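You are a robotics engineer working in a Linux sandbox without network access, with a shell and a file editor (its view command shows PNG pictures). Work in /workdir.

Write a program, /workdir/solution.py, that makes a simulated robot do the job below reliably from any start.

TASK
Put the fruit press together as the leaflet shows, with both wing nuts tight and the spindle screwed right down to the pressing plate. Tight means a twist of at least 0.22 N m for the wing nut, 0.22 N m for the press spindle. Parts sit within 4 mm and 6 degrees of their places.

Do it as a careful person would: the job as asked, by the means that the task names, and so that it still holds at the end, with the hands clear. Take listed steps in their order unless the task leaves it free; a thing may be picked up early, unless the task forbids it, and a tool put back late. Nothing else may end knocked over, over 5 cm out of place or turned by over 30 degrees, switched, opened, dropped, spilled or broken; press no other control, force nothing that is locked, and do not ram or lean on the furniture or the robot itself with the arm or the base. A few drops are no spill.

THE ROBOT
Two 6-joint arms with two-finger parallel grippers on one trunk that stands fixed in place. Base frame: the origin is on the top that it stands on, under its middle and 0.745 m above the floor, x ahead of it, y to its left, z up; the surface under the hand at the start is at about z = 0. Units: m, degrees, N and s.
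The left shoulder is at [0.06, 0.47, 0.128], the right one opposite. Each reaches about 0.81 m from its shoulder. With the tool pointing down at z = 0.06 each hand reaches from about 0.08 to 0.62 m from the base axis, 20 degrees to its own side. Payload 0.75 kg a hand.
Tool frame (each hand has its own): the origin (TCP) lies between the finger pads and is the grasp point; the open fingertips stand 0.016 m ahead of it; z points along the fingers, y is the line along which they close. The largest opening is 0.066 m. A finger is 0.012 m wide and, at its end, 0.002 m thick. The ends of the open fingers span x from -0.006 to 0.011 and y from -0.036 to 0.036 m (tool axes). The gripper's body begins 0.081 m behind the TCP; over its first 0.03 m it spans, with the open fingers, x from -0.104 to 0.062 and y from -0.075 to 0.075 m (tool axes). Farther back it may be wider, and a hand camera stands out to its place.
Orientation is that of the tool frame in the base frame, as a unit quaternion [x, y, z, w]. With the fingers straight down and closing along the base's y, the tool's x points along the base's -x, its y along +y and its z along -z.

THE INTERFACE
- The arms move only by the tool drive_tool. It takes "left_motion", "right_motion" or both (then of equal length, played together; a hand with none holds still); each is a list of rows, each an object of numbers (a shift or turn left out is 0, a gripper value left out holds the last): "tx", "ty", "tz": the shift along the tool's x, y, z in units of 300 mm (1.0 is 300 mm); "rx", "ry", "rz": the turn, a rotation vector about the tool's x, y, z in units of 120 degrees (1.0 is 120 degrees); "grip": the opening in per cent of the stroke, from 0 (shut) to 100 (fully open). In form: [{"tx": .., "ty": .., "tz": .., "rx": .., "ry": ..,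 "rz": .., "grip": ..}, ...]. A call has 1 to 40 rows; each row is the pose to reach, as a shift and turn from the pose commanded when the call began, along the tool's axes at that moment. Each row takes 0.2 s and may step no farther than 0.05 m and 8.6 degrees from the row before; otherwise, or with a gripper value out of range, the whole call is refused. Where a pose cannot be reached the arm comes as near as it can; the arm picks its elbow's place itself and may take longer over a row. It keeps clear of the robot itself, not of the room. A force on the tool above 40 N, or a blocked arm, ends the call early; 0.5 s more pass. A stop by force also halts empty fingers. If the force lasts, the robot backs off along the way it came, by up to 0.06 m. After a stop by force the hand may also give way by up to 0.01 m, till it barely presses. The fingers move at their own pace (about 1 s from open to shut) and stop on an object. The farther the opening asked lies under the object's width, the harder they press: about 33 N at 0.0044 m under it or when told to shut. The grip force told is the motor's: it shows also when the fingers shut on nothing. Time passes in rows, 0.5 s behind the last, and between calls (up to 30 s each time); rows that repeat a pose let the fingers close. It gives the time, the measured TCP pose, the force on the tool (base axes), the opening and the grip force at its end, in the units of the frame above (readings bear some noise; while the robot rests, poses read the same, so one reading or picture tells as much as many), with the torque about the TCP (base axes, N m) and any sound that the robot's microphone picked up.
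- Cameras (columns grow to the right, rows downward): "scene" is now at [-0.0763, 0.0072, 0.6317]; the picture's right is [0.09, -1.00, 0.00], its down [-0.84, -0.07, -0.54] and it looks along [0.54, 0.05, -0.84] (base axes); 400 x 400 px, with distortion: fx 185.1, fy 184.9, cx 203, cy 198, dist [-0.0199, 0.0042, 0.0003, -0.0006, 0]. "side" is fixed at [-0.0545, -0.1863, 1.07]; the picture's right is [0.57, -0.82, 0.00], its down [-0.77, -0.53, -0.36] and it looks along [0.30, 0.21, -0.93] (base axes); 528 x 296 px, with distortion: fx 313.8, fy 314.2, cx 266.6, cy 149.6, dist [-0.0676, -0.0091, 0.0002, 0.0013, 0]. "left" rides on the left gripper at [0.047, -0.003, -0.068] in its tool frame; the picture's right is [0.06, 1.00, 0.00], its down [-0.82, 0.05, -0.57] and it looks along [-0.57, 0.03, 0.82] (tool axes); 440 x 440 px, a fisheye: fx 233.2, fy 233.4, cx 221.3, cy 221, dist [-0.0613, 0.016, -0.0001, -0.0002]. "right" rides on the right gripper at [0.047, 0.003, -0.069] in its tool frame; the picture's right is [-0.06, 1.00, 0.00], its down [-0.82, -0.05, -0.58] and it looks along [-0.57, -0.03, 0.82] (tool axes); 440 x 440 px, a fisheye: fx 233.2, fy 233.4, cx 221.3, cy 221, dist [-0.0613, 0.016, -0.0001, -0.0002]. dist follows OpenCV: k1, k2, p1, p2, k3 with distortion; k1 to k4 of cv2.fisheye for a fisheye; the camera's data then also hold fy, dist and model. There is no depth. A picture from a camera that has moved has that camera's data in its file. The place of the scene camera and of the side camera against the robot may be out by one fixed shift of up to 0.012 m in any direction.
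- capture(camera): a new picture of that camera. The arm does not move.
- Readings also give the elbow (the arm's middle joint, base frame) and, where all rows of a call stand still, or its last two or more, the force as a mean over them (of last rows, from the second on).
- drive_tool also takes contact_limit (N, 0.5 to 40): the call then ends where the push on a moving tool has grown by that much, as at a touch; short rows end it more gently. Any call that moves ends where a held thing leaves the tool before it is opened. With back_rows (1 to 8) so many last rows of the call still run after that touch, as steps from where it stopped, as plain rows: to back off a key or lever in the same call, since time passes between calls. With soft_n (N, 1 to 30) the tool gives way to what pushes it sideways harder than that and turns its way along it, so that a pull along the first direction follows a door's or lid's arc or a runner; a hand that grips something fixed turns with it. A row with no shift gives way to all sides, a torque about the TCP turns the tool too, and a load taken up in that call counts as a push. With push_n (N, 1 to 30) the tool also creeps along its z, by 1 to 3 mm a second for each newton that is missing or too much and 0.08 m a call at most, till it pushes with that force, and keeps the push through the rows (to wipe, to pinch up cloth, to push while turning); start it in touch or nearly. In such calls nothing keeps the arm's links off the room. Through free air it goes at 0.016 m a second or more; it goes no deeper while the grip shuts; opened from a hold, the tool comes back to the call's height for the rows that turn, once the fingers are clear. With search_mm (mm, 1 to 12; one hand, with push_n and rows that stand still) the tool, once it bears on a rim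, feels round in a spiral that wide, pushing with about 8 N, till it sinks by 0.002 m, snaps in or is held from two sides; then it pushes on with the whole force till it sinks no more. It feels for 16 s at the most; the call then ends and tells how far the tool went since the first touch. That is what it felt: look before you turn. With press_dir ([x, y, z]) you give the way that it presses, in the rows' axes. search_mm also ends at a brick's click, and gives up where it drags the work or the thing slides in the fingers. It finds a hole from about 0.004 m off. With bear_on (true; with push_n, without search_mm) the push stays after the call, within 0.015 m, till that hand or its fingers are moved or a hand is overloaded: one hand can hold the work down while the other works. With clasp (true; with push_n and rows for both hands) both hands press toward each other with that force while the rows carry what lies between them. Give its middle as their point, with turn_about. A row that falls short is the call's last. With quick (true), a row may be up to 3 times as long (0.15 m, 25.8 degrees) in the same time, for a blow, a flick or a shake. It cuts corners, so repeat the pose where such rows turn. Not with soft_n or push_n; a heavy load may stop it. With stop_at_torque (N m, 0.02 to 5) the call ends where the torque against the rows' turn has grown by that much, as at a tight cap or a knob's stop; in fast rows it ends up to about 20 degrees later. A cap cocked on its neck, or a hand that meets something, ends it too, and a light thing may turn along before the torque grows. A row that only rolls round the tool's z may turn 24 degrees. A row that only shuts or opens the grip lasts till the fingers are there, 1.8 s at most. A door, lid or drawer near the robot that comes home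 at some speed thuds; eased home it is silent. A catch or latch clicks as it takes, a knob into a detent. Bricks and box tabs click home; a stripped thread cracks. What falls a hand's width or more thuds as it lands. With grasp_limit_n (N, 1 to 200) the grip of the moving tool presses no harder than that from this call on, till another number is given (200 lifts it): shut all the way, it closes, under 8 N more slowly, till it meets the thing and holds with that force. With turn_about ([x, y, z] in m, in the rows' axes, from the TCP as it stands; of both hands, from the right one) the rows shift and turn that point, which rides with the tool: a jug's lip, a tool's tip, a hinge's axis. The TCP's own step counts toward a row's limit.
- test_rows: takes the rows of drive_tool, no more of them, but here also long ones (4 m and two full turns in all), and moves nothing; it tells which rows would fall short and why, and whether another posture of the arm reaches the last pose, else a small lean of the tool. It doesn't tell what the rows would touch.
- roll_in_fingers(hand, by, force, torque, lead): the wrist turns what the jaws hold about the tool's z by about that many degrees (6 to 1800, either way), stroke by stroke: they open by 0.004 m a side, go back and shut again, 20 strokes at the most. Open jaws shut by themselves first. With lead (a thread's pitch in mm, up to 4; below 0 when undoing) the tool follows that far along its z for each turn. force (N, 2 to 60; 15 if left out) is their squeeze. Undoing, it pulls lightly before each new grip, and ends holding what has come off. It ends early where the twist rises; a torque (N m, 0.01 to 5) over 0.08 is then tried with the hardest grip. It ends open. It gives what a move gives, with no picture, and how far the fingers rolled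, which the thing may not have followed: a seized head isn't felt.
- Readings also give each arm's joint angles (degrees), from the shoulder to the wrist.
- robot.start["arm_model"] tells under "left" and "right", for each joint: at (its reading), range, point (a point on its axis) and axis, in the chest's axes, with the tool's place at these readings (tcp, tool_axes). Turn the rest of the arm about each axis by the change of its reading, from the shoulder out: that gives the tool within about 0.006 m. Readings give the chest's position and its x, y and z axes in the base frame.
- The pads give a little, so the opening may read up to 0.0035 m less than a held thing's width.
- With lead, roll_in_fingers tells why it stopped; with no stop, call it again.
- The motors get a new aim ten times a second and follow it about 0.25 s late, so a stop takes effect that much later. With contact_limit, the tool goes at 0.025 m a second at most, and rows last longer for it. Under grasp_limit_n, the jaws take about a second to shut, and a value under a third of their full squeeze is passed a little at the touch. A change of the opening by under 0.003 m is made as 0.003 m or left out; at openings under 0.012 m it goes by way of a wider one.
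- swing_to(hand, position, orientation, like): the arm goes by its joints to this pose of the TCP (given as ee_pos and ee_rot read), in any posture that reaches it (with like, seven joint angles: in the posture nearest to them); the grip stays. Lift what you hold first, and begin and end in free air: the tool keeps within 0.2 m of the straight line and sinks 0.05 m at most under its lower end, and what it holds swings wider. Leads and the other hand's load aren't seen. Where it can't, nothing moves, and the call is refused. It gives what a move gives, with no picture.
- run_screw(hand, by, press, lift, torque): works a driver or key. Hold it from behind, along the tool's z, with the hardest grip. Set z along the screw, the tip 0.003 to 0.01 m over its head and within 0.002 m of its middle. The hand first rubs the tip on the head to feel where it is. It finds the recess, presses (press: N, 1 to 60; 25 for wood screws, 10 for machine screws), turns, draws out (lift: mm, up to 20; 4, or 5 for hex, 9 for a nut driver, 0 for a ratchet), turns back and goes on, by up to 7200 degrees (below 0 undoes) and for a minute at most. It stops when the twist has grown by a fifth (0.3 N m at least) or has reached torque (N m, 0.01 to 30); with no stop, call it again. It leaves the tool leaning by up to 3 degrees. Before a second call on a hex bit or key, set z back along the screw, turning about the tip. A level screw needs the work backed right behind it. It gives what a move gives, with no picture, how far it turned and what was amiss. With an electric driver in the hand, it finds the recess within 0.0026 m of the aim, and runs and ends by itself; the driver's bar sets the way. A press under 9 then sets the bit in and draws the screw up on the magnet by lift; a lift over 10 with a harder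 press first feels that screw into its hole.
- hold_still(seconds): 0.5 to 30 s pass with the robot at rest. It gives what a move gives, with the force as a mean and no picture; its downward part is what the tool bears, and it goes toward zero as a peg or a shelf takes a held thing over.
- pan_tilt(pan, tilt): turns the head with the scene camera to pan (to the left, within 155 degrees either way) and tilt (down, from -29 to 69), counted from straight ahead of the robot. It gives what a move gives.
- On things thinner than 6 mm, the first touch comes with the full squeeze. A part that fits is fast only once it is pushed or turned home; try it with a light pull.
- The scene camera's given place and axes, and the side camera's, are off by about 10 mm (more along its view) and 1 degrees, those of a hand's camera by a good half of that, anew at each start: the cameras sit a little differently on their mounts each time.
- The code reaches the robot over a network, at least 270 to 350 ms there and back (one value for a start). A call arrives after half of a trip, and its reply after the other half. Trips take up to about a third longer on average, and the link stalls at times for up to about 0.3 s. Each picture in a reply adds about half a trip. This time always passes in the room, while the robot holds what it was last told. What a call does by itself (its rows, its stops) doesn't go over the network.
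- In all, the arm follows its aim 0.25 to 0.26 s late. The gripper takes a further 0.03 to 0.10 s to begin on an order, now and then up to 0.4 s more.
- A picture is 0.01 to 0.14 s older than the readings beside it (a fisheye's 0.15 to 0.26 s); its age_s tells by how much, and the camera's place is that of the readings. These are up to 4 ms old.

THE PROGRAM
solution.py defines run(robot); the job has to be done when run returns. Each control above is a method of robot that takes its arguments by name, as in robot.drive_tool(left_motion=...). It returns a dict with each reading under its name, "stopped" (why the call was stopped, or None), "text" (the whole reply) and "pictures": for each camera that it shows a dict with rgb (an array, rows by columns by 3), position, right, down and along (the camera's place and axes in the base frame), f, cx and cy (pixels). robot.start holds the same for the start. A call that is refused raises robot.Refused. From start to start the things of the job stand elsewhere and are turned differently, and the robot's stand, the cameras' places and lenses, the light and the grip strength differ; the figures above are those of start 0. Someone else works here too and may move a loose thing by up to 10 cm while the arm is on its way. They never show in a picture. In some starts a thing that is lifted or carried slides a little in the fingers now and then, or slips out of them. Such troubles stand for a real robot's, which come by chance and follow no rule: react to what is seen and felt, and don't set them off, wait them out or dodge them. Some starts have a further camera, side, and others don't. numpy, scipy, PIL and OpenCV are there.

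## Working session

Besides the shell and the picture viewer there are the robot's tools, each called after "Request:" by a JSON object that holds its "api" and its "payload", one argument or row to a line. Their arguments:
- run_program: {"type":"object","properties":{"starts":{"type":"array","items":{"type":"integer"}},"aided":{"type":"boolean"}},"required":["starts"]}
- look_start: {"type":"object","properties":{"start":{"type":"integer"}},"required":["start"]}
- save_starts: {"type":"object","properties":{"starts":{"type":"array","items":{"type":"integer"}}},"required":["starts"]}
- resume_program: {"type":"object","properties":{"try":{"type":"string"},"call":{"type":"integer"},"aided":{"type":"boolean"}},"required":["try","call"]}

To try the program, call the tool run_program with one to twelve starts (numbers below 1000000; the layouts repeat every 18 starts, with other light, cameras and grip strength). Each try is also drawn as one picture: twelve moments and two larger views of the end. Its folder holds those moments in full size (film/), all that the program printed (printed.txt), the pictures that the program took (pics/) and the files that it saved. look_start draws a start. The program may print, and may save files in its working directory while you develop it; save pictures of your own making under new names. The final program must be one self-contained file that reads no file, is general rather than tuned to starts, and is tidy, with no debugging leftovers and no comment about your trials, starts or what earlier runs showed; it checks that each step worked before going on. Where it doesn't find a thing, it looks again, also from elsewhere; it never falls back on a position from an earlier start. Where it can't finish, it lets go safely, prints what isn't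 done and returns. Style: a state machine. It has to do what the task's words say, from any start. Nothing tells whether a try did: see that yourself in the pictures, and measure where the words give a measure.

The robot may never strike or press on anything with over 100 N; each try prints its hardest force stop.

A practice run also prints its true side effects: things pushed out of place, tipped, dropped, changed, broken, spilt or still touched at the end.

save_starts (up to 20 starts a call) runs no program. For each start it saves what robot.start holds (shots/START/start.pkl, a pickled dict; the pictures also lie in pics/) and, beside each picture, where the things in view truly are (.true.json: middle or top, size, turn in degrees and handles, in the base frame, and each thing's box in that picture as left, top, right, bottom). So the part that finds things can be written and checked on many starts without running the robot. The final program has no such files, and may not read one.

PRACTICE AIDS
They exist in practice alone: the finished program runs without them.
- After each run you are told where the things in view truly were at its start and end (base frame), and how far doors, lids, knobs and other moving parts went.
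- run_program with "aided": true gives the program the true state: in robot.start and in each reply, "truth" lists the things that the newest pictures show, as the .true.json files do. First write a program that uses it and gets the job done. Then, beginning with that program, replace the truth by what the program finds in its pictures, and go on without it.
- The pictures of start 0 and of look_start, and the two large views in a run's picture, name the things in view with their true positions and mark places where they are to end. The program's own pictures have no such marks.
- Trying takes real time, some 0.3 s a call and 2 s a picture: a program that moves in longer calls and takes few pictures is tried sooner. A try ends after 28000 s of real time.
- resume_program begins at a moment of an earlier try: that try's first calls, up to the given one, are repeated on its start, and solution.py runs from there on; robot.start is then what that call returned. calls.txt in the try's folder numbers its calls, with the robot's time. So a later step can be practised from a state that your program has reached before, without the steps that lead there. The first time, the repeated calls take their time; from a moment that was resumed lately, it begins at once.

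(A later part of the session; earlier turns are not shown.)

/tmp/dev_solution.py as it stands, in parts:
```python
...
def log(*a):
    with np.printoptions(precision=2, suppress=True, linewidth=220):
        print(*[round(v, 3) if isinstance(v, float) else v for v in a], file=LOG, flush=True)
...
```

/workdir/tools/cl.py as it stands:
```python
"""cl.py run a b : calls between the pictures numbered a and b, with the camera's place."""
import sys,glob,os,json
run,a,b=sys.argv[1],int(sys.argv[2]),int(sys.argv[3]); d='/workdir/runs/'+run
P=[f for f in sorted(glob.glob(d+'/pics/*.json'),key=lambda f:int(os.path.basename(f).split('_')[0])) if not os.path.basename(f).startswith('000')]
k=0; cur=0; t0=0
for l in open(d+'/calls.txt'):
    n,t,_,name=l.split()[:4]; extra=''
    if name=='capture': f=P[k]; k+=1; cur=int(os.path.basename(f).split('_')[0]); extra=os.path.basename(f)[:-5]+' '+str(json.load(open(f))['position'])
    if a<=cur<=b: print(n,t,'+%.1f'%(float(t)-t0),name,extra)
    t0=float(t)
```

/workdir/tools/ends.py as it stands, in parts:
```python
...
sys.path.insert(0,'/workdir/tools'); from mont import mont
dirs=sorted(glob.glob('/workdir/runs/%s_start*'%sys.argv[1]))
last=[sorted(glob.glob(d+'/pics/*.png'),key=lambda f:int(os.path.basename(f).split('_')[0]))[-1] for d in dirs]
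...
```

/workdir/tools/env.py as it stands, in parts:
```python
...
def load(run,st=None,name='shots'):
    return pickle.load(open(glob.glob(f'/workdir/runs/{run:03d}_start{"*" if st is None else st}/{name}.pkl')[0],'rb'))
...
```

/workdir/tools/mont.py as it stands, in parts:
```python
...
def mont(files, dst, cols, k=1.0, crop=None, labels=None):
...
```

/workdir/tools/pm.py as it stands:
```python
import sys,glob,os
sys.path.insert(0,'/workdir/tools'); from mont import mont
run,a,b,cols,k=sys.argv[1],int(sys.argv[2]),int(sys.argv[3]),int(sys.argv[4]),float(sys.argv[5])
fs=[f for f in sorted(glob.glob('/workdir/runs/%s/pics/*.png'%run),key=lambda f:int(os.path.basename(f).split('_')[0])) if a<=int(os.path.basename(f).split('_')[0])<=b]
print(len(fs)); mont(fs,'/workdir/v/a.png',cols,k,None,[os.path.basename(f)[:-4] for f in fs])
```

```bash
cd /workdir && cat src/e_arm.py src/f_world.py
```

```text
OPEN = 0.066
QUICK = 2.2  # how many times as long quick rows are


class Arm:
    """One arm in true joint angles: the motors' readings plus calibrated offsets."""

    def __init__(self, robot, hand):
        self.robot, self.hand, self.chain = robot, hand, Chain(hand)
        self.offset, self.bias, self.drag = np.zeros((3, 6))
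        self.mount = self.finger_view = MOUNTS[hand]
        self.held = self.grasp = self.width = None
        self.misses = 0
        self.note(robot.start)
        self.anchor()

    def note(self, reply):
        self.reply, self.read = reply, read_joints(reply, self.hand, self.chain)
        self.opening = reply[self.hand + '_opening']

    def anchor(self):
        """Order the arm to stay where it is by an absolute pose: rows count from the commanded one, which is never read."""
        self.command, self.ordered = read_pose(self.reply, self.hand), self.read
        angles = self.read + self.bias + self.chain.slack(self.q)[0]
        T = self.chain.tool(angles)
        with suppress(self.robot.Refused):
            self.note(self.robot.swing_to(hand=self.hand, position=T[:3, 3].tolist(), like=np.insert(self.read, 2, 0).tolist(),
                                          orientation=Rotation.from_matrix(T[:3, :3]).as_quat().tolist()))
            self.command, self.ordered = T, angles

    @property
    def q(self):
        return self.read + self.offset

    @property
    def T(self):
        return self.chain.tool(self.q)

    @property
    def limits(self):
        return np.clip(TRAVEL + self.offset + [[1.5], [-1.5]], *EASY)

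    def easy(self, q):
        """Whether each row of joint angles is a posture that the arm takes with ease."""
        return np.all((q > self.limits[0]) & (q < self.limits[1]), -1)

    @property
    def height(self):
        """How far the lowest fingertip is above the table."""
        return min(apply(self.T, finger(side, self.opening)[:2])[:, 2].min() for side in (1, -1))

    @property
    def robbed(self):
        """Whether the held thing has left the fingers."""
        return bool(self.held) and self.opening < self.width - 0.004

    @property
    def twist(self):
        """The torque with which the tool turns something clockwise, seen from above."""
        return self.reply[self.hand + '_ft_torque'][2]

    def send(self, angles, grip=None, **options):
        """Order rows of motor angles. Returns why the robot stopped, or None."""
        for first in range(0, len(angles), 40):
            poses, rows, turned = self.chain.tool(angles[first:first + 40]), [], np.zeros(3)
            for T in poses:
                step = inv(self.command) @ T
                short = rotvec(step)
                turned = min(short, short * (1 - 360 / (norm(short) + 1e-9)), key=lambda v: norm(v - turned))
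                rows.append(dict(zip(('tx', 'ty', 'tz', 'rx', 'ry', 'rz'), map(float, np.r_[step[:3, 3] / 0.3, turned / 120]))))
                if grip is not None:
                    rows[-1]['grip'] = float(np.clip(100 * grip / OPEN, 0, 100))
            self.note(self.robot.drive_tool(**{self.hand + '_motion': rows}, **options))
            stopped = self.reply['stopped']
            if not stopped and 'out of reach' in self.reply['text']:
                log('SHORT', [line for line in self.reply['text'].splitlines() if 'out of reach' in line])  # dev
                self.anchor()
                if abs(self.read - angles[-1]).max() > 4:
                    raise Setback('the %s arm fell short' % self.hand)
                return None
            if stopped:
                log('STOP', stopped, self.T[:3, 3] / MM, self.opening, self.twist)  # dev
                self.anchor()
                log('  anchored', self.T[:3, 3] / MM, self.twist, self.reply['stopped'])  # dev
                return stopped
            self.command = poses[-1]
        self.ordered = angles[-1]
        return None

    def spaced(self, angles, pace):
        """The rows with more put between wherever one would step too far."""
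        rows, last = [], self.ordered
        for q in angles:
            distance, turned = gap(self.chain.tool(last), self.chain.tool(q))
            count = int(max(distance / 0.044, turned / 8.0) / pace) + 1
            rows += [last + (q - last) * (k + 1) / count for k in range(count)]
            last = q
        return np.array(rows)

    def follow(self, path, grip=None, free=True, **options):
        """Go through rows of true joint angles, leading each joint by its sag and its dead band.

        A free move that ends where it should also teaches what is left of each joint's error."""
        if not np.isfinite(path).all():
            raise Setback('out of reach')
        before, last, way, rows = self.read, self.q, np.zeros(6), []
        for q in path:
            moved = abs(q - last) > 0.012
            way, last = np.where(moved, np.sign(q - last), way), np.where(moved, q, last)
            sag, play = self.chain.slack(q)
            play = play + self.drag
            rows.append(np.clip(q - self.offset + self.bias + sag + way * play, *(TRAVEL + [[0.3], [-0.3]])))
            rows[-1][2] = max(rows[-1][2], UPPER_ARM_SET + 1.5)
        stopped = self.send(self.spaced(rows, QUICK if options.get('quick') else 1), grip, **options)
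        if stopped and 'stop_at_torque' not in options:
            raise Setback('the %s arm was stopped' % self.hand)
        if free and not stopped and gap(self.T, self.chain.tool(path[-1]))[0] < 0.009:
            lead = self.ordered - self.read - sag
            slid = (way != 0) & (abs(self.read - before) > 0.04)
            shown = np.where(slid, lead - way * play, np.clip(self.bias, lead - play, lead + play))
            self.drag = np.clip(self.drag + 0.08 * slid * way * (shown - self.bias), -0.15, 0.15)
            self.bias = np.clip(self.bias + np.where(slid, 0.5, 0.7) * (shown - self.bias), -0.7, 0.7)
            REC.append((self.hand, before, np.array(rows), self.read, way, self.reply[self.hand + '_wrist_force'], self.reply[self.hand + '_ft_torque'], self.held and self.held.kind))  # dev
        return stopped

    def through(self, goals, step=0.035, **options):
        """Move in joint space through the goals, easing out at the last."""
        points = np.array([self.q] + list(goals))
        dense = np.concatenate([np.linspace(a, b, 12, endpoint=False) for a, b in zip(points, points[1:])] + [points[-1:]])
        poses = self.chain.tool(dense)
        effort = [max(d / step, a / 7.2) for d, a in map(gap, poses, poses[1:])]
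        effort = np.maximum(effort, abs(np.diff(dense, axis=0)).max(1) / 12) / (QUICK if options.get('quick') else 1)
        clock = np.r_[0, np.cumsum(effort + 1e-9)]
        marks = np.r_[np.arange(clock[-1] - 0.6, 0, -1)[::-1], max(clock[-1] - 0.15, 0.85 * clock[-1]), clock[-1]]
        self.follow(np.array([np.interp(marks, clock, joint) for joint in dense.T]).T, **options)

    def straight(self, *goals, spacing=0.01):
        """Joint angles along straight lines from the tool's pose through the goals."""
        poses = [self.T]
        for start, goal in zip([self.T, *goals], goals):
            distance, turned = gap(start, goal)
            count = int(max(distance / spacing, turned / 4)) + 1
            poses += [blend(start, goal, (k + 1) / count) for k in range(count)]
        path = self.chain.joints(np.array(poses), 0.008)
        if not np.all(abs(np.diff(path, axis=0)) < 90):
            raise Setback('out of reach')
        return path[1:]

    def line(self, *goals, step=0.015, **options):
        self.through(self.straight(*goals), step, **options)

    def miss(self, T, point=(0, 0, 0)):
        return apply(T, point) - apply(self.T, point)

    def settle(self, T, point=(0, 0, 0), within=0.8 * MM, tries=3):
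        """Work the tool to a nearby pose until a point of it is there."""
        for _ in range(tries):
            log('   settle', self.miss(T, point) / MM)  # dev
            if norm(self.miss(T, point)) > 0.009:
                raise Setback('something is in the way')
            if norm(self.miss(T, point) * [1, 1, 0.4]) < within and gap(self.T, T)[1] < 0.7:
                break
            self.line(T, step=0.01)

    def press(self, T, shake=0.0):
        """Aim at a pose that something may be in the way of, circling round it by `shake` at the end."""
        ring = np.r_[circle(shake / 2, 6), circle(shake, 8), [[0, 0]]] if shake else []
        self.follow(self.straight(T, *(shift([x, y, 0]) @ T for x, y in ring), spacing=0.004), free=False)

    def swivel(self, T, axis, degrees, sink=0.0, step=7.2, **options):
        """From the pose T, turn clockwise round the plumb line through a point, sinking by `sink` on the way."""
        shares = np.linspace(0, 1, int(abs(degrees) / step) + 2)[1:]
        return self.follow(self.chain.joints(np.array([up(-sink * s) @ about(axis, turn(Z, -degrees * s)) @ T for s in shares])), **options)

    def orbit(self, T, point, **options):
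        """Turn the tool to the pose T round a point of its own."""
        goal = self.chain.joints(T)
        if not np.isfinite(goal).all():
            raise Setback('out of reach')
        poses = self.chain.tool(np.linspace(self.q, goal, int(abs(goal - self.q).max() / 10) + 2))
        points = poses[:, :3, :3] @ point + poses[:, :3, 3]
        poses[:, :3, 3] += np.linspace(points[0], points[-1], len(poses)) - points
        angles = self.chain.joints(poses[1:])
        self.through(angles[np.isfinite(angles).all(1)], **options)

    def relax(self, grip=None):
        self.follow([self.q], grip, free=False)

    def grip(self, opening):
        self.send(np.array([self.ordered]), opening)

    def capture(self):
        return self.robot.capture(camera=self.hand)['pictures'][self.hand]

    def see_fingers(self):
        return fit_mount(self.capture(), MOUNTS[self.hand], self.opening)

    def look(self):
        picture = self.capture()
        view = View(picture, self.T @ self.mount)
        view.hide_fingers(self.finger_view, self.opening)
        view.dev = keep_shot(self, picture)  # dev
        return view


# --------------------------------------------------------------------- world

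# Room that things take: (middle, half sizes, corner radius round z), in millimetres.
BULK = {
    'base': [((0, 0, 21), (0, 0, 22), 90), ((-100, 0, 14), (10, 7, 14), 0), ((0, 0, 12), (14, 119, 12), 0)] +
            [((0, y, top / 2), (0, 0, top / 2), r) for y in (POST, -POST) for top, r in ((POST_TOP, 7.5), (STUD_TOP, 4))],
    'rack': [((0, 0, 6), (125, 30, 6), 0), ((0, 0, 14), (118, 11, 14), 0)],
    'stave': [((0, 0, 47.5), (12, 5.5, 47.5), 0)],
    'hoop': [((x, y, 7), (0, 0, 7), 9) for x, y in circle(63, 28)],
    'plate': [((0, 0, 7), (0, 0, 7), 51), ((0, 0, 56), (0, 0, 56.5), 14)],
    'beam': [((0, 0, 6), (119, 15, 6), 0)],
    'nut': [((0, 0, 6), (0, 0, 6), 9), ((0, 0, 13), (21, 2, 10), 0)],
    'spindle': [((0, 0, 33), (0, 0, 33), 6), ((0, 0, 76), (32, 7.5, 7.5), 0), ((0, 0, 76), (0, 0, 10), 11)],
    'block': [((0, 0, 17), (30, 30, 18), 0)],
    'pot': [((0, 0, 50), (0, 0, 50), 46)],
    'leaflet': [((25, 0, 145), (20, 220, 150), 0)],
    'mast': [((0, 0, 300), (0, 0, 300), 25), ((0, 0, 20), (0, 0, 20), 50)],
    'shoulder': [((0, 0, 80), (0, 0, 80), 60), ((0, 0, 12), (0, 0, 12), 105)],
}
BERTH = 0.025  # the room that a travelling arm keeps round it
VAGUE = 0.015  # the further berth for things that are only seen from afar, given up grudgingly
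# Balls that cover the gripper: centre and radius in the tool's frame, and the way that each goes as the fingers open.
FINGER_BALLS = [(1, 1.5, 14.5, 2), (7.5, 1.5, 14.5, 2), (0, 3, 6, 3.5), (8, 3.5, 6, 3.5), (-2, 5, -4, 5), (8, 6, -4, 5), (-4, 7, -16, 7),
                (8, 10, -16, 7), (-8, 9, -30, 8), (10, 15, -30, 8), (-13, 12, -46, 11), (10, 20, -44, 11), (-12, 20, -66, 16), (8, 24, -64, 16)]
BODY_BALLS = [(-3, y, -102, 23) for y in (-54, -27, 0, 27, 54)] + [(-82, 0, -106, 27), (-50, 0, -120, 25), (48, 0, -76, 14), (44, 0, -100, 18),
                                                                    (0, 0, -135, 38), (0, 0, -170, 38), (0, 0, -200, 42)]
GRIPPER = np.array([(x, side * y, z, r, side) for side in (1, -1) for x, y, z, r in FINGER_BALLS] +
                   [(*ball, 0) for ball in BODY_BALLS]) * [MM, MM, MM, MM, 0.5]


class Thing:
    """Something on the table.

    `seen` tells whether its pose stands on a close look, `sure` whether a second one agreed, `fallen` whether it may lie anyhow."""

    def __init__(self, kind, T):
        self.kind, self.T, self.shape = kind, T, SHAPES.get(kind)
        self.seen = self.sure = self.fallen = False
        self.holder, self.riders = None, []
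        self.hulls = []
        for middle, half, radius in BULK[kind]:
            around = (rect(2 * half[0], 2 * half[1])[:, None] + circle(radius)).reshape(-1, 2)
            self.hulls.append((loft([(around, -half[2]), (around, half[2])]).reshape(-1, 3) + middle) * MM)
        self.corners = np.concatenate(self.hulls)

    @property
    def middle(self):
        return apply(self.T, (self.corners.min(0) + self.corners.max(0)) / 2)

    @property
    def root(self):
        return self.holder.root if self.holder else self

    def attach(self, holder):
        if self.holder:
            self.holder.riders.remove(self)
        self.holder = holder
        if holder:
            holder.riders.append(self)

    def family(self):
        """The thing and all that stands on it."""
        return [self] + [thing for rider in self.riders for thing in rider.family()]

    def move(self, T):
        motion = T @ inv(self.T)
        for thing in self.family():
            thing.T = motion @ thing.T

    def laden(self):
        return Shape([(finish, apply(inv(self.T) @ thing.T, grid * MM) / MM) for thing in self.family() for finish, grid in thing.shape.solids])

    def skin(self):
        """Points on the thing's edges, in its own frame."""
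        lines = self.shape.lines
        P = np.concatenate([lines['A'] + t * (lines['B'] - lines['A']) for t in np.linspace(0, 1, 13)])
        return P[np.unique(np.round(P / 0.012), axis=0, return_index=True)[1]]

    def distance(self, P):
        local, best = apply(inv(self.T), P) / MM, np.inf
        for middle, half, radius in BULK[self.kind]:
            d = abs(local - middle) - half
            side = np.hypot(np.maximum(d[..., 0], 0), np.maximum(d[..., 1], 0)) + np.minimum(d[..., :2].max(-1), 0) - radius
            best = np.minimum(best, np.hypot(np.maximum(side, 0), np.maximum(d[..., 2], 0)) + np.minimum(np.maximum(side, d[..., 2]), 0))
        return best * MM


class World:
    """The things on the table, and ways round them."""

    def __init__(self, arms):
        self.things = [Thing('mast', np.eye(4))] + [Thing('shoulder', placed(*arm.chain.shoulder[:2])) for arm in arms]

    def add(self, kind, T):
        self.things.append(Thing(kind, T))
        return self.things[-1]

    def all(self, kind):
        return [thing for thing in self.things if thing.kind == kind]

    def distance(self, P, cap, skip=(), radius=0.0):
        """How far each ball is from the nearest thing, up to a cap."""
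        shape, radius = P.shape[:-1], np.broadcast_to(radius, P.shape[:-1]).ravel()
        P, least = P.reshape(-1, 3), np.full(len(radius), cap)
        for thing in self.things:
            if thing not in skip:
                corners, near = apply(thing.T, thing.corners), np.arange(len(P))
                for k in (1, 2, 0):
                    middle, half = (corners[:, k].min() + corners[:, k].max()) / 2, np.ptp(corners[:, k]) / 2
                    near = near[abs(P[near, k] - middle) < half + radius[near] + cap + VAGUE]
                if len(near):
                    room = thing.distance(P[near]) - radius[near]
                    least[near] = np.minimum(least[near], np.maximum(room - VAGUE, room / 8) if thing.kind in ('pot', 'leaflet') else room)
        return least.reshape(shape)

    def clearance(self, arm, angles, opening, cap, skip=(), load=np.zeros((0, 3))):
        """The least distance from the arm and its load to anything, for each row of joint angles.

        Fingertips may work close to the table, so their height counts fourfold."""
        elbow, wrist, T = arm.chain.links(angles)
        balls = np.r_[GRIPPER, np.c_[load, np.zeros((len(load), 2))]]
        local = balls[:, :3] + np.multiply.outer(opening, balls[:, 4:] * Y)
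        share = np.linspace(0.1, 0.9, 9)[:, None]
        forearm = wrist[..., None, :] + share * (elbow - wrist)[..., None, :]
        P = np.concatenate([local @ np.swapaxes(T[..., :3, :3], -1, -2) + T[..., None, :3, 3], forearm], -2)
        radius = np.r_[balls[:, 3], [0.038] * len(share)]
        height = (P[..., 2] - radius) * np.where((radius > 0) & (radius < 6 * MM), 4, 1)
        return np.minimum(height, self.distance(P, cap, [arm.held, *skip], radius)).min(-1)

    @staticmethod
    def sweep(arm, points, step):
        """Rows of joint angles through the waypoints, and how far the tool has gone at each."""
        path = np.concatenate([np.linspace(a, b, int(abs((b - a) * [1, 1, 1, 0.5, 0.5, 0.3]).max() / step) + 2) for a, b in zip(points, points[1:])])
        return path, np.r_[0, np.cumsum(norm(np.diff(arm.chain.tool(path)[:, :3, 3], axis=0), axis=1))]

    def route(self, arm, goal, opening):
        """Joint-space waypoints to the goal that keep clear of things."""
        start, rng = arm.q, np.random.default_rng(0)
        load = apply(inv(arm.grasp), arm.held.skin()) if arm.held else np.zeros((0, 3))
        raised = lambda share, lift: start + share * (goal - start) - [0, lift, 0, 0, 0, 0]
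        lifted = lambda q, dz: arm.chain.joints(up(dz) @ arm.chain.tool(q))
        firsts = [[]] + [[lifted(start, dz)] for dz in (0.03, 0.06, 0.1, 0.14, 0.19)] + [[raised(0.2, lift)] for lift in (6, 14, 24)]
        lasts = [[]] + [[lifted(goal, dz)] for dz in (0.03, 0.07, 0.12)] + [[raised(*via)] for via in row((0.55, 0.9), 5, 10, 16, 24, 34)]
        options = [first + last for first in firsts for last in lasts if np.isfinite(first + last).all()]
        options.sort(key=lambda vias: self.sweep(arm, [start, *vias, goal], 6)[1][-1])
        options += [[raised(share, 18) + rng.normal(0, [4, 10, 10, 5, 8, 10]) for share in (0, 1)] for _ in range(80)]
        best = np.inf, None
        for vias in options:
            points = np.array([start] + [np.clip(via, *arm.limits) for via in vias] + [goal])
            path, way = self.sweep(arm, points, 1.5)
            room = self.clearance(arm, path, opening, BERTH, load=load)
            leaving = np.where(room[0] < 0.012, way, np.maximum(way - 0.07, 0))
            wanted = np.minimum(BERTH, np.minimum(room[0] + 0.25 * leaving, room[-1] + 0.25 * (way[-1] - way))) - 2 * MM
            best = min(best, ((wanted - room).max(), points[1:]), key=lambda pair: pair[0])
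            if best[0] <= 0:
                break
        best[0] > 0 and log('   route', len(best[1]), 'short %.1f' % (best[0] / MM))  # dev
        if best[0] > BERTH / 2:
            raise Nowhere('no clear way')
        return best[1]
```

```bash
cd /workdir && cat src/i_eyes.py; python tools/cl.py 024_start147 480 620 | awk '{print}' | grep -n "swing_to\|capture" | head -90
```

```text
# ------------------------------------------------------- reaching and looking

MATCHES, PRESS_MATCHES = 0.42, 0.3  # the share of a thing's edges that a picture has to meet; less for the press, which hides itself
# How far (mm, degrees) a thing at rest may be from where it was last seen.
SPREAD = {'base': (1, 1, 0.4, 0.1, 0.1, 0.4), 'rack': (4, 4, 0.5, 0.2, 0.2, 1.5), 'stave': (3, 3, 0.4, 0.5, 0.5, 2),
          'hoop': (3, 3, 0.4, 0.2, 0.2, 0.01), 'plate': (3, 3, 0.4, 0.2, 0.2, 0.01), 'beam': (3, 3, 0.5, 0.2, 0.2, 1.5),
          'block': (8, 8, 0.5, 0.2, 0.2, 8), 'nut': (2, 2, 0.5, 3, 3, 7), 'spindle': (2, 2, 0.7, 3, 3, 6)}
TABLE_CELLS = np.array(row((0.14, 0.36, 0.57), -0.42, -0.14, 0.14, 0.42))


class Eyes:
    """Moving the arms through free air, and finding things with their cameras."""

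    def __init__(self, robot):
        self.robot = robot
        self.arms = Arm(robot, 'left'), Arm(robot, 'right')
        self.world, self.base = World(self.arms), None

    def travel(self, arm, T, opening=None):
        goal = arm.chain.joints(T)
        if not np.isfinite(goal).all():
            raise Setback('out of reach')
        arm.through(self.world.route(arm, goal, max(opening or 0, arm.opening)), grip=opening)

    def park(self, arm):
        T = shift([0.27, 1.06 * arm.chain.shoulder[1], 0.27]) @ DOWN
        if gap(arm.T, T)[0] > 0.04:
            self.travel(arm, T)

    def go(self, arm, T, opening=None):
        """Take a tool to a pose, with the other arm out of its way."""
        self.park(self.arms[arm is self.arms[0]])
        self.travel(arm, T, opening)

    def vantages(self, arm, target, distance, tilts=(0, 20, 40), room=0.03):
        """Joint angles from which the hand's camera sees a point from this far."""
        poses = [shift(target) @ turn(Z, around) @ turn(Y, tilt) @ S @ DOWN @ shift([-0.03, 0, 0.068 - distance])
                 for tilt in tilts for around in range(0, 360 if tilt else 1, 30) for S in turns(12)]
        angles = arm.chain.joints(np.array(poses))
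        angles = angles[arm.easy(angles) & (angles[:, 2] > 25) & np.all(abs(angles[:, 3:]) < [80, 117, 160], 1)]
        load = apply(inv(arm.grasp), arm.held.skin()) if arm.held else np.zeros((0, 3))
        return angles[self.world.clearance(arm, angles, OPEN, 2 * room, load=load) > room]

    def face(self, target, distance, anew=False, earlier=()):
        """A hand camera's view of a point, from nearby, or if `anew` from another side than the hand is on and than earlier views."""
        for arm in sorted(self.arms, key=lambda arm: norm(arm.chain.shoulder - target) + 0.3 * bool(arm.held)):
            angles = self.vantages(arm, target, distance)
            if len(angles):
                poses = arm.chain.tool(angles)
                cost = norm((angles - arm.q) * [1, 1, 1, 1, 1, 0.4], axis=1) + 2 * abs(np.degrees(np.arccos(-poses[:, 2, 2].clip(-1, 1))) - 20)
                cameras = np.array([arm.T @ arm.mount] + [view.T for view in earlier])[:, None]
                cost -= 1500 * anew * np.minimum(norm((poses @ arm.mount - cameras)[..., :3, 3], axis=2).min(0), 0.15)
                self.go(arm, poses[cost.argmin()], None if arm.held else OPEN)
                return arm.look()
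        raise Nowhere('nowhere to look from')

    def neighbours(self, centre, own, within):
        """Shapes and poses of the things that may hide what lies at a point."""
        return [(other.shape, other.T) for other in self.world.things
                if other.seen and other not in own and norm(other.middle[:2] - centre[:2]) < within]

    def refit(self, view, thing, sigma=None, reaches=(16, 3, 2), pivot=None, laden=False):
        """The thing's pose as the view shows it near the believed one, how well it matches, and how many edge points are in view."""
        own, shape = (thing.family(), thing.laden()) if laden or thing.kind == 'rack' else ([thing], thing.shape)
        others = self.neighbours(thing.middle, own, 0.2)
        pivot = shift(thing.middle) if pivot is None else pivot
        spacing = np.clip(np.ptp(thing.corners, axis=0).max() / norm(thing.middle - view.T[:3, 3]) / 20, 0.007, 0.014)
        T, score, count = fit(view, shape, thing.T, SPREAD[thing.kind] if sigma is None else sigma, reaches, others, pivot, spacing)
        keep_fit(view, thing.kind, thing.T, T, score, sigma=sigma, reaches=reaches, pivot=pivot, spacing=spacing, own=[(o.kind, o.T) for o in own], others=[(o.kind, o.T) for o in self.world.things if o.seen and o not in own and norm(o.middle[:2] - thing.middle[:2]) < 0.2])  # dev
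        E = inv(pivot) @ T @ inv(thing.T) @ pivot  # dev
        log('  fit', getattr(view, 'dev', ''), thing.kind, '%.2f n%d' % (score, count), E[:3, 3] / MM, rotvec(E))  # dev
        return T, score * min(count / 25, 1), count

    def enough(self, thing):
        return PRESS_MATCHES if thing.kind in ('base', 'beam') and thing.root is self.base else MATCHES

    def detect(self, view, thing, centre, span):
        """Seek a thing round a point of the table in one view. Tells whether it is there, and if so notes its pose."""
        kind, before, yaw = thing.kind, thing.T, heading(thing.T[:3, 0])
        rivals = [other for other in self.world.things if other.seen and other not in thing.family()
                  and (other.kind in (kind, 'stave', 'rack') or other in self.base.family())]
        plain = view.without(apply(other.T, hull) for other in rivals for hull in other.hulls)
        bands = {'base': yaw + np.arange(-45, 45, 3).reshape(3, -1), 'rack': [yaw + np.arange(-90, 90, 2)], 'beam': [np.arange(0, 180, 2)]}
        guesses, best = [before] if kind == 'base' and norm(before[:2, 3] - centre) < span else [], (0, before)
        for yaws in bands.get(kind, [SOUGHT[kind][1]]):
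            score, T = search(plain, kind, centre, (span, span), 0.003, yaws)
            log('  search', view.dev, kind, score, T[:2, 3] / MM)  # dev
            if score > 0.25 and kind in ('nut', 'spindle'):
                score, T = match(plain, thing.shape, [placed(*T[:2, 3]) @ S @ rest for rest in PARTS[kind].rests for S in turns(36)])
                log('  match', score)  # dev
                score -= 0.1
            if score > (0.1 if kind == 'base' else 0.25):
                guesses += [T @ S for S in turns(24)[:6 if kind == 'block' else 1]]
        for T in guesses:
            thing.move(T)
            sigma = np.multiply(SPREAD[kind], [6, 6, 1, 1, 1, 6] if kind == 'base' else 1)
            T, score, _ = self.refit(plain, thing, sigma, (6, 3, 2) if kind == 'nut' else (16, 3, 2), laden=True)
            best = max(best, (score, T), key=lambda pair: pair[0])
        found = best[0] > self.enough(thing)
        thing.move(best[1] if found else before)
        return found

    def spot(self, thing, centre, anew):
        """Seek a thing that rests as it should round a point of the table, and look straight at it if it is off to a side."""
        distance = 0.33 if thing is self.base else 0.27
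        if not self.detect(self.face(np.r_[centre, 0.02], distance, anew), thing, centre, 0.15):
            return False
        return norm(thing.middle[:2] - centre) < 0.04 or self.detect(self.face(thing.middle, distance), thing, thing.middle[:2], 0.03)

    def trace(self, thing, centre):
        """Seek a thing that may lie anyhow round a point of the table, from three sides, and then more closely."""
        kind, before, target = thing.kind, thing.T, np.r_[centre, 0.04]
        alike = [apply(other.T, hull) for other in self.world.things for hull in other.hulls
                 if other.kind == 'leaflet' or other.kind == kind and other.seen]
        for distance, span, least in ((0.3, 0.2, 0.35), (0.24, 0.06, 0.48)):
            views = []
            for _ in range(3):
                views.append(self.face(target, distance, True, views))
            plain = [view.without(alike) for view in views]
            guesses = [thing.T] + strew(plain, thing.shape, target[:2], span)
            guesses += [search(view, kind, target[:2], (span, span), 0.003, SOUGHT[kind][1])[1] for view in plain if kind in SOUGHT]
            T, score = sift(plain, thing.shape, guesses, self.neighbours(target, [thing], 0.3))
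            [keep_fit(view, kind, thing.T, T, score) for view in views]  # dev
            log('  trace', [view.dev for view in views], kind, '%.2f' % score, apply(T, thing.shape.middle) / MM, 'tilt %.0f' % angle(T[:3, 2], Z))  # dev
            thing.T = as_usual(kind, T) if score > least else before
            if score <= least:
                return False
            target = thing.middle
        return True

    def locate(self, thing):
        """Find a thing where it was last, looking twice, or else anywhere on the table."""
        before, home = thing.middle, thing.middle[:2]
        for centre in [home] + sorted(TABLE_CELLS, key=lambda cell: norm(cell - home)):
            for anew in (False, True):
                with suppress(Nowhere):
                    anyhow = thing.fallen and not anew or thing.kind not in PROBES
                    if self.trace(thing, centre) if anyhow else self.spot(thing, centre, anew):
                        thing.sure = norm(thing.middle - before) < 0.004
                        for member in thing.family() if thing.kind == 'rack' else [thing]:
                            member.seen = True
                        log('LOCATED', thing.kind, thing.middle / MM, 'yaw %.0f' % heading(thing.T[:3, 0]), 'moved %.1f' % (norm(thing.middle - before) / MM))  # dev
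                        return
        thing.fallen = thing.kind in PARTS
        raise Setback('cannot find the ' + thing.kind)

    def confirm(self, view, thing, sigma=None, reaches=(16, 3, 2)):
        """The thing's pose as the view shows it; it is to be sought anew if the view has something else there."""
        T, score, count = self.refit(view, thing, sigma, reaches)
        if score > self.enough(thing):
            return T
        doubted = thing.root if thing.kind == 'beam' else thing
        if count > 25 and score < self.enough(thing) * count / 100 and not doubted.sure:
            doubted.seen = False
            raise Setback('the %s is not where it was' % thing.kind)
        return thing.T

    def inspect(self, arm):
        """Look how the held thing lies in the fingers, which it may have slid in. Returns the view."""
        view, thing = arm.look(), arm.held
        thing.T = arm.T @ inv(arm.grasp)
        part = PARTS[thing.kind]
        fits = [self.refit(view, thing, sigma, (24, 3, 2), arm.T @ shift(PAD)) for sigma in (part.wobble, np.add(part.wobble, part.slide))]
        T, score, _ = fits[int(fits[1][1] > fits[0][1] + 0.03)]
        if score > (MATCHES if thing.kind == 'spindle' else 0.3):
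            thing.T, arm.grasp = T, inv(T) @ arm.T
        return view
1:432 769.5 +0.4 capture 482_left [0.2803, 0.1815, 0.2587]
7:438 786.8 +0.3 capture 489_left [0.2804, 0.1817, 0.2595]
12:443 802.2 +0.3 capture 494_left [0.2814, 0.1829, 0.258]
17:448 816.9 +0.3 capture 499_left [0.2804, 0.1819, 0.2565]
22:453 831.9 +0.3 capture 505_left [0.2812, 0.1818, 0.257]
27:458 847.9 +0.4 capture 510_left [0.2809, 0.1817, 0.2556]
32:463 863.4 +0.5 capture 515_left [0.2807, 0.182, 0.2553]
38:469 884.8 +0.3 capture 522_left [0.2807, 0.1827, 0.2545]
44:475 904.3 +0.3 capture 528_left [0.2814, 0.1814, 0.2532]
47:478 911.2 +1.0 swing_to 
50:481 915.1 +0.3 capture 534_left [0.2767, 0.1535, 0.2543]
70:501 936.8 +0.3 capture 555_left [0.2826, 0.1786, 0.2543]
73:504 944.0 +0.3 capture 558_left [0.4692, 0.1041, 0.086]
81:512 955.2 +0.3 capture 566_left [0.4929, 0.0849, 0.0761]
83:514 962.0 +0.4 capture 568_left [0.473, 0.1492, 0.0635]
89:520 970.4 +0.3 capture 574_left [0.4753, 0.1224, 0.0885]
91:522 974.7 +0.3 capture 577_left [0.4925, 0.2034, 0.1387]
99:530 985.6 +0.3 capture 585_left [0.4886, 0.1987, 0.1238]
101:532 993.1 +1.1 swing_to 
103:534 996.1 +0.4 capture 589_left [0.3622, 0.1663, 0.328]
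105:536 1000.7 +0.4 capture 591_left [0.2774, 0.026, 0.3227]
107:538 1003.5 +0.3 capture 593_left [0.4295, 0.1152, 0.3153]
109:540 1006.3 +0.4 capture 595_left [0.3201, 0.1198, 0.3162]
111:542 1013.7 +0.4 capture 597_left [0.4514, 0.0843, 0.2638]
113:544 1017.6 +0.3 capture 599_left [0.2881, 0.0571, 0.2687]
115:546 1021.4 +0.3 capture 601_left [0.3528, 0.135, 0.2654]
117:548 1028.8 +0.2 capture 604_left [0.2375, 0.0479, 0.2978]
119:550 1033.5 +0.3 capture 606_left [0.3849, 0.0701, 0.2725]
121:552 1036.7 +0.3 capture 608_left [0.2488, 0.0352, 0.3399]
123:554 1041.1 +0.3 capture 610_left [0.4185, 0.1122, 0.3274]
125:556 1044.2 +0.2 capture 612_left [0.2571, 0.0233, 0.3187]
127:558 1048.4 +0.3 capture 614_left [0.2967, 0.1331, 0.317]
129:560 1055.9 +0.3 capture 616_left [0.2833, -0.0123, 0.2602]
131:562 1059.7 +0.4 capture 618_left [0.4397, 0.0646, 0.2668]
133:564 1065.0 +0.3 capture 620_left [0.3083, 0.1165, 0.2641]
```

```bash
cd /workdir && python tools/cl.py 024_start147 555 591; python tools/pm.py 024_start147 555 595 4 0.8
```

```text
501 936.8 +0.3 capture 555_left [0.2826, 0.1786, 0.2543]
502 939.1 +2.3 drive_tool 
503 943.7 +4.6 drive_tool 
504 944.0 +0.3 capture 558_left [0.4692, 0.1041, 0.086]
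505 945.6 +1.6 drive_tool 
506 947.0 +1.4 drive_tool 
507 948.9 +1.9 drive_tool 
508 950.3 +1.4 drive_tool 
509 951.4 +1.1 drive_tool 
510 953.2 +1.8 drive_tool 
511 954.9 +1.7 drive_tool 
512 955.2 +0.3 capture 566_left [0.4929, 0.0849, 0.0761]
513 961.6 +6.4 drive_tool 
514 962.0 +0.4 capture 568_left [0.473, 0.1492, 0.0635]
515 963.8 +1.8 drive_tool 
516 964.8 +1.0 drive_tool 
517 966.0 +1.2 drive_tool 
518 968.0 +2.0 drive_tool 
519 970.1 +2.1 drive_tool 
520 970.4 +0.3 capture 574_left [0.4753, 0.1224, 0.0885]
521 974.4 +4.0 drive_tool 
522 974.7 +0.3 capture 577_left [0.4925, 0.2034, 0.1387]
523 976.2 +1.5 drive_tool 
524 977.8 +1.6 drive_tool 
525 979.6 +1.8 drive_tool 
526 980.8 +1.2 drive_tool 
527 981.8 +1.0 drive_tool 
528 983.6 +1.8 drive_tool 
529 985.3 +1.7 drive_tool 
530 985.6 +0.3 capture 585_left [0.4886, 0.1987, 0.1238]
531 992.0 +6.4 drive_tool 
532 993.1 +1.1 swing_to 
533 995.7 +2.6 drive_tool 
534 996.1 +0.4 capture 589_left [0.3622, 0.1663, 0.328]
535 1000.3 +4.2 drive_tool 
536 1000.7 +0.4 capture 591_left [0.2774, 0.026, 0.3227]
537 1003.2 +2.5 drive_tool 
11
```

View /workdir/v/a.png

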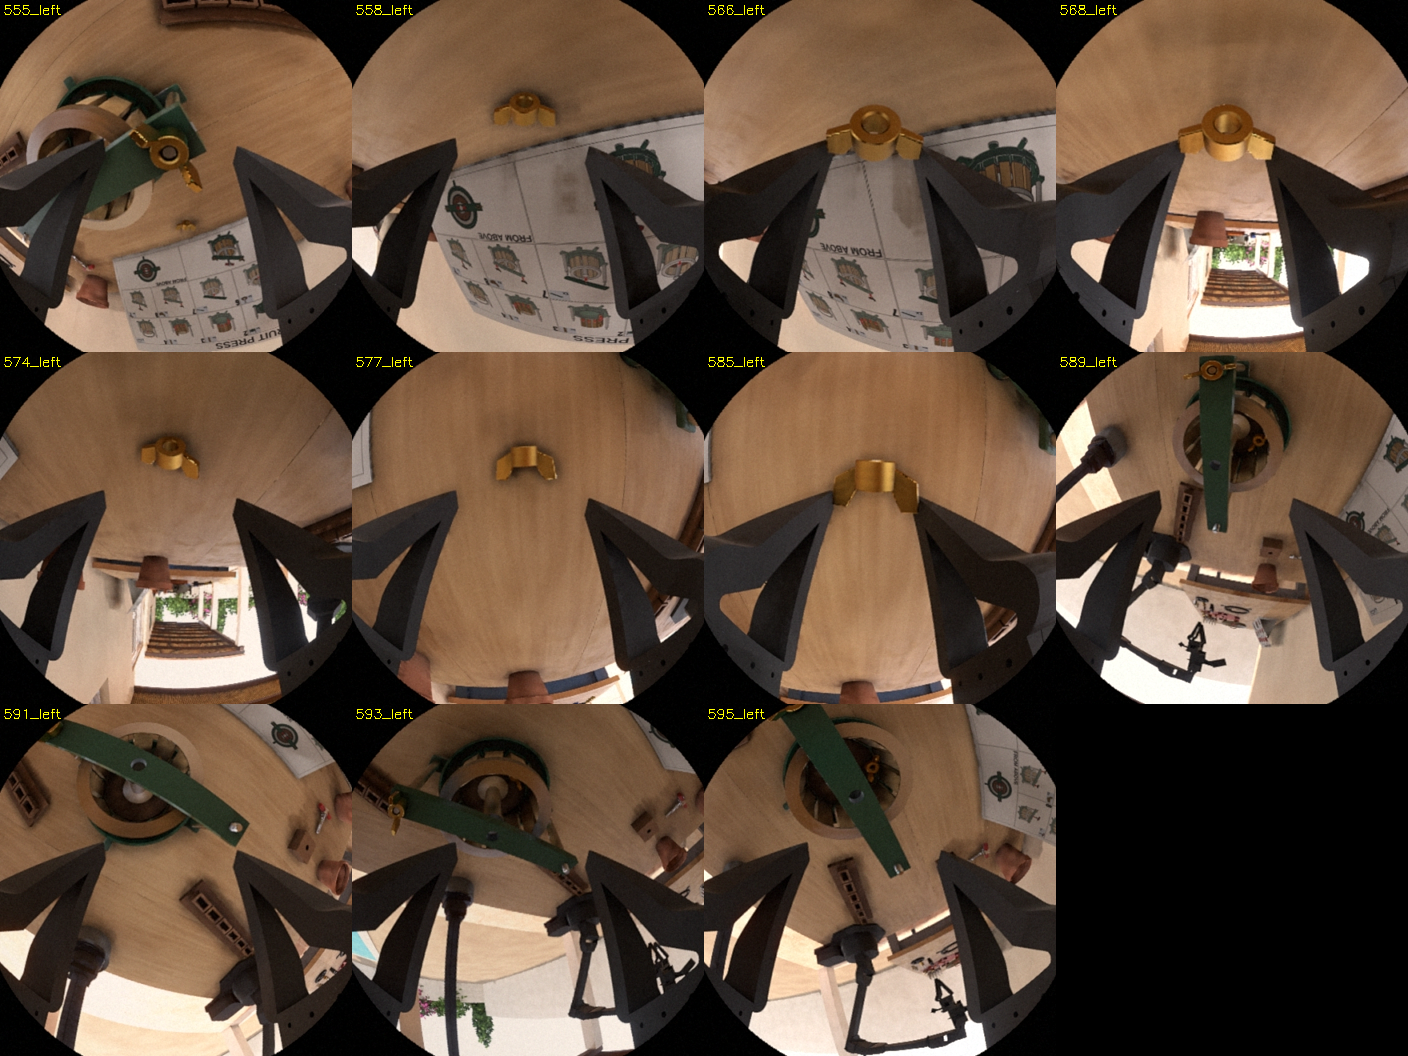

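```bash
cd /workdir
cat tools/pic.py; cat tools/mont.py; sed -n 1,78p src/b_parts.py | grep -n -i "nut" ; ls runs | sed 's/_start.*//' | uniq -c | tail -9; ls runs/022_start112
```

```text
"""Load pictures of a final-build run (no calibration): pic(run,'056_right')."""
exec(open('/workdir/tools/env.py').read())
import json
def pic(run,name):
    d=json.load(open(f'/workdir/runs/{run}/pics/{name}.json')); d['rgb']=cv2.imread(f'/workdir/runs/{run}/pics/{name}.png')[...,::-1].copy(); return d
def hand_view(run,name,opening=.066):
    p=pic(run,name); v=View(p); v.hide_fingers(MOUNTS[name.split('_')[1]],opening); v.dev=0; return v
import sys, cv2, numpy as np
def mont(files, dst, cols, k=1.0, crop=None, labels=None):
    ims=[]
    for i,f in enumerate(files):
        im = cv2.imread(f) if isinstance(f,str) else f
        if im is None: continue
        if crop: l,t,r,b=crop; im=im[t:b,l:r]
        im=cv2.resize(im,None,fx=k,fy=k,interpolation=cv2.INTER_CUBIC)
        lab = labels[i] if labels else (f[-28:] if isinstance(f,str) else str(i))
        cv2.putText(im,lab,(3,14),cv2.FONT_HERSHEY_SIMPLEX,0.45,(0,255,255),1)
        ims.append(im)
    cols=min(cols,len(ims)); h=max(i.shape[0] for i in ims); w=max(i.shape[1] for i in ims)
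    rows=(len(ims)+cols-1)//cols
    out=np.zeros((rows*h,cols*w,3),np.uint8)
    for i,im in enumerate(ims):
        out[(i//cols)*h:(i//cols)*h+im.shape[0],(i%cols)*w:(i%cols)*w+im.shape[1]]=im
    cv2.imwrite(dst,out)
if __name__=='__main__':
    a=sys.argv
    crop=None if a[4]=='-' else tuple(map(int,a[4].split(',')))
    mont(a[5:],a[1],int(a[2]),float(a[3]),crop)
24:def nut_solids():
51:    'nut': Shape(nut_solids()),
75:    'nut': [('brass', 2, 10, circle(5, 4)), ('brass', -1, 10, circle(32, 8))],
     12 016
     12 017
      5 018
      1 019
     12 020
     12 021
     12 022
     12 023
     12 024
calls.txt
cp_beam.pkl
cp_hoop.pkl
cp_left_wing_nut.pkl
cp_left_wing_nut_wind.pkl
cp_pressing_plate.pkl
cp_right_wing_nut.pkl
cp_right_wing_nut_wind.pkl
cp_spindle.pkl
cp_spindle_wind.pkl
cp_stave_1.pkl
cp_stave_10.pkl
cp_stave_11.pkl
cp_stave_12.pkl
cp_stave_2.pkl
cp_stave_3.pkl
cp_stave_4.pkl
cp_stave_5.pkl
cp_stave_6.pkl
cp_stave_7.pkl
cp_stave_8.pkl
cp_stave_9.pkl
film
film.png
log.txt
pics
printed.txt
rec.pkl
shots.pkl
solution.py
```

```bash
cd /workdir && grep -h -A9 "PICK nut" runs/022_start11[2-4]/log.txt 2>/dev/null | cut -c1-190 | head -50
```

```text
PICK nut [ 461.23 -165.15    8.95] cost 3.542 detours False right hold 3.1 lean 78 [35.16 47.88 55.62  3.83 87.02 17.78]
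  fit 96 nut 0.66 n85 [ 0.76  0.86 -0.09] [-0.48  2.3   0.19]
   settle [-0.36  0.59 -1.06]
  table at 0.5 [0.41 1.11 2.76] [0.7, 1.6, -1.8]
  gripped 40.5 29.9 [ 0.14 -1.06  2.76]
  lifted 0.03
  fit 97 nut 0.63 n108 [-0.24  0.1   0.21] [-1.23  0.3   1.95]
  fit 97 nut 0.64 n109 [-0.37  0.08  0.62] [-1.35  0.57  1.93]
PUT nut cost 0.12 goal [314.84  52.07 169.6 ] [  43.57   44.62   57.68   78.48   88.03 -104.36]
  fit 98 nut 0.68 n110 [ 0.08 -0.07  0.13] [-0.42 -1.    2.22]
--
PICK nut [ 469.51 -255.36    8.97] cost 3.77 detours False right hold 3.6 lean 90 [  28.92   28.36   90.31    0.39   61.92 -118.98]
  fit 117 nut 0.56 n87 [ 0.66  0.2  -0.11] [-0.59 -0.63  1.21]
   settle [ 0.82 -0.76  0.5 ]
  table at -1.0 [-0.21  0.58  4.13] [-2.6, -1.4, -0.4]
  gripped 40.5 30.1 [ 1.06 -0.51  4.26]
TEXT 528 stopped in row 4 (right hand): the held thing left the tool; the commanded pose is now the measured one
STOP stopped in row 4 (right hand): the held thing left the tool; the commanded pose is now the measured one [ 461.5  -248.14   47.07] 0.009 -0.06
  anchored [ 461.7  -247.63   47.27] 0.0 None
SETBACK right wing nut pick the right arm was stopped
LOST nut [ 461.7  -247.63   47.27]
--
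PICK nut [ 476.74 -255.93   11.5 ] cost 0.962 detours False right hold 0.8 lean 20 [ 34.5   23.99  97.79 -22.79  50.46  74.28]
  fit 124 nut 0.67 n86 [-1.04  0.51 -0.2 ] [ 1.25 -0.23  0.24]
   settle [-0.04 -0.04 -0.64]
  gripped 40.5 30.1 [0.37 0.13 0.9 ]
  lifted 0.03
  fit 125 nut 0.66 n105 [-0.28 -0.16  0.46] [0.66 0.02 0.15]
  fit 125 nut 0.67 n105 [-0.56 -0.16  1.16] [0.57 0.1  0.19]
PUT nut cost 0.0 goal [ 316.13 -157.76  169.6 ] [ 58.05  17.21  74.35 -15.34 101.43 131.13]
  fit 126 nut 0.67 n103 [-0.01 -0.07  0.4 ] [-0.21 -0.5  -0.03]
  fit 126 nut 0.66 n107 [-0.17 -0.06  0.88] [-0.17 -0.56 -0.02]
--
PICK nut [ 434.58 -232.36    8.96] cost 5.792 detours False right hold 3.1 lean 78 [25.38 30.26 88.39 12.52 67.61 62.37]
  fit 96 nut 0.62 n81 [ 0.88  0.19 -0.07] [ 1.23  1.24 -0.78]
   settle [-0.2   0.44  1.19]
  table at 1.1 [-0.31  0.32  1.71] [-0.2, 0.1, 1.2]
  gripped 40.6 32.9 [-1.15  0.31  1.45]
  lifted 0.03
  fit 97 nut 0.65 n105 [-0.9  -0.14  0.36] [-1.04 -0.15  0.82]
  fit 97 nut 0.66 n104 [-1.2  -0.18  1.18] [-1.04  0.23  0.98]
PUT nut cost 0.021 goal [314.54  50.65 169.6 ] [  43.45   43.81   58.68   78.09   87.64 -103.31]
  fit 98 nut 0.64 n105 [ 0.16 -0.15  0.17] [-0.57 -0.08  0.46]
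--
PICK nut [ 439.78 -349.5     8.95] cost 9.748 detours False right hold 3.6 lean -90 [ 16.23  18.2  107.48   1.74  53.83 -61.63]
  fit 117 nut 0.63 n88 [ 2.06 -0.91 -0.09] [-0.73 -0.14 -0.29]
   settle [0.54 0.54 0.3 ]
  table at -0.4 [0.58 1.   3.6 ] [-1.8, -0.4, -0.6]
  gripped 40.6 33.0 [ 0.56 -0.02  3.52]
  lifted 0.03
```

```bash
cd /workdir && cat > tools/nh.py <<'E'
"""nh.py RUN... : the first in-hand picture of each nut carry (brass between the fingers, fingers part shut), marked where the next move was stopped."""
import sys,glob,os,json,cv2,numpy as np
sys.path.insert(0,'/workdir/tools'); from mont import mont
ims,labs=[],[]
for run in sys.argv[1:]:
  for d in sorted(glob.glob('/workdir/runs/%s_start*'%run)):
    P=[f for f in sorted(glob.glob(d+'/pics/*.json'),key=lambda f:int(os.path.basename(f).split('_')[0])) if not os.path.basename(f).startswith('000')]
    calls=[l.split()[:4] for l in open(d+'/calls.txt')]; k=0; caps=[]
    for i,(n,t,_,name) in enumerate(calls):
        if name=='capture': caps.append((i,P[k],float(t))); k+=1
    for j,(i,f,t) in enumerate(caps[:-1]):
        if 'scene' in f: continue
        pos=json.load(open(f))['position']
        if pos[2]>0.19 or i-caps[j-1][0]<6: continue
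        im=cv2.imread(f[:-5]+'.png').astype(float)+4
        c=im[110:215,160:290]; ref=np.median(im[40:100,150:290].reshape(-1,3),0)
        b=np.log(c[...,1]/c[...,0])-np.log(ref[1]/ref[0])
        if (b>0.35).sum()<900: continue
        nxt=[c[3] for c in calls[i+1:caps[j+1][0]]]
        ims.append(cv2.imread(f[:-5]+'.png')[95:225,135:310]); labs.append(d[-3:]+' '+os.path.basename(f)[:-5].replace('_left','L').replace('_right','R')+(' STOP' if 'swing_to' in nxt else ''))
print(len(ims)); mont(ims,'/workdir/v/a.png',9,1.0,None,labs)
E
python tools/nh.py 023 024
```

```text
64
```

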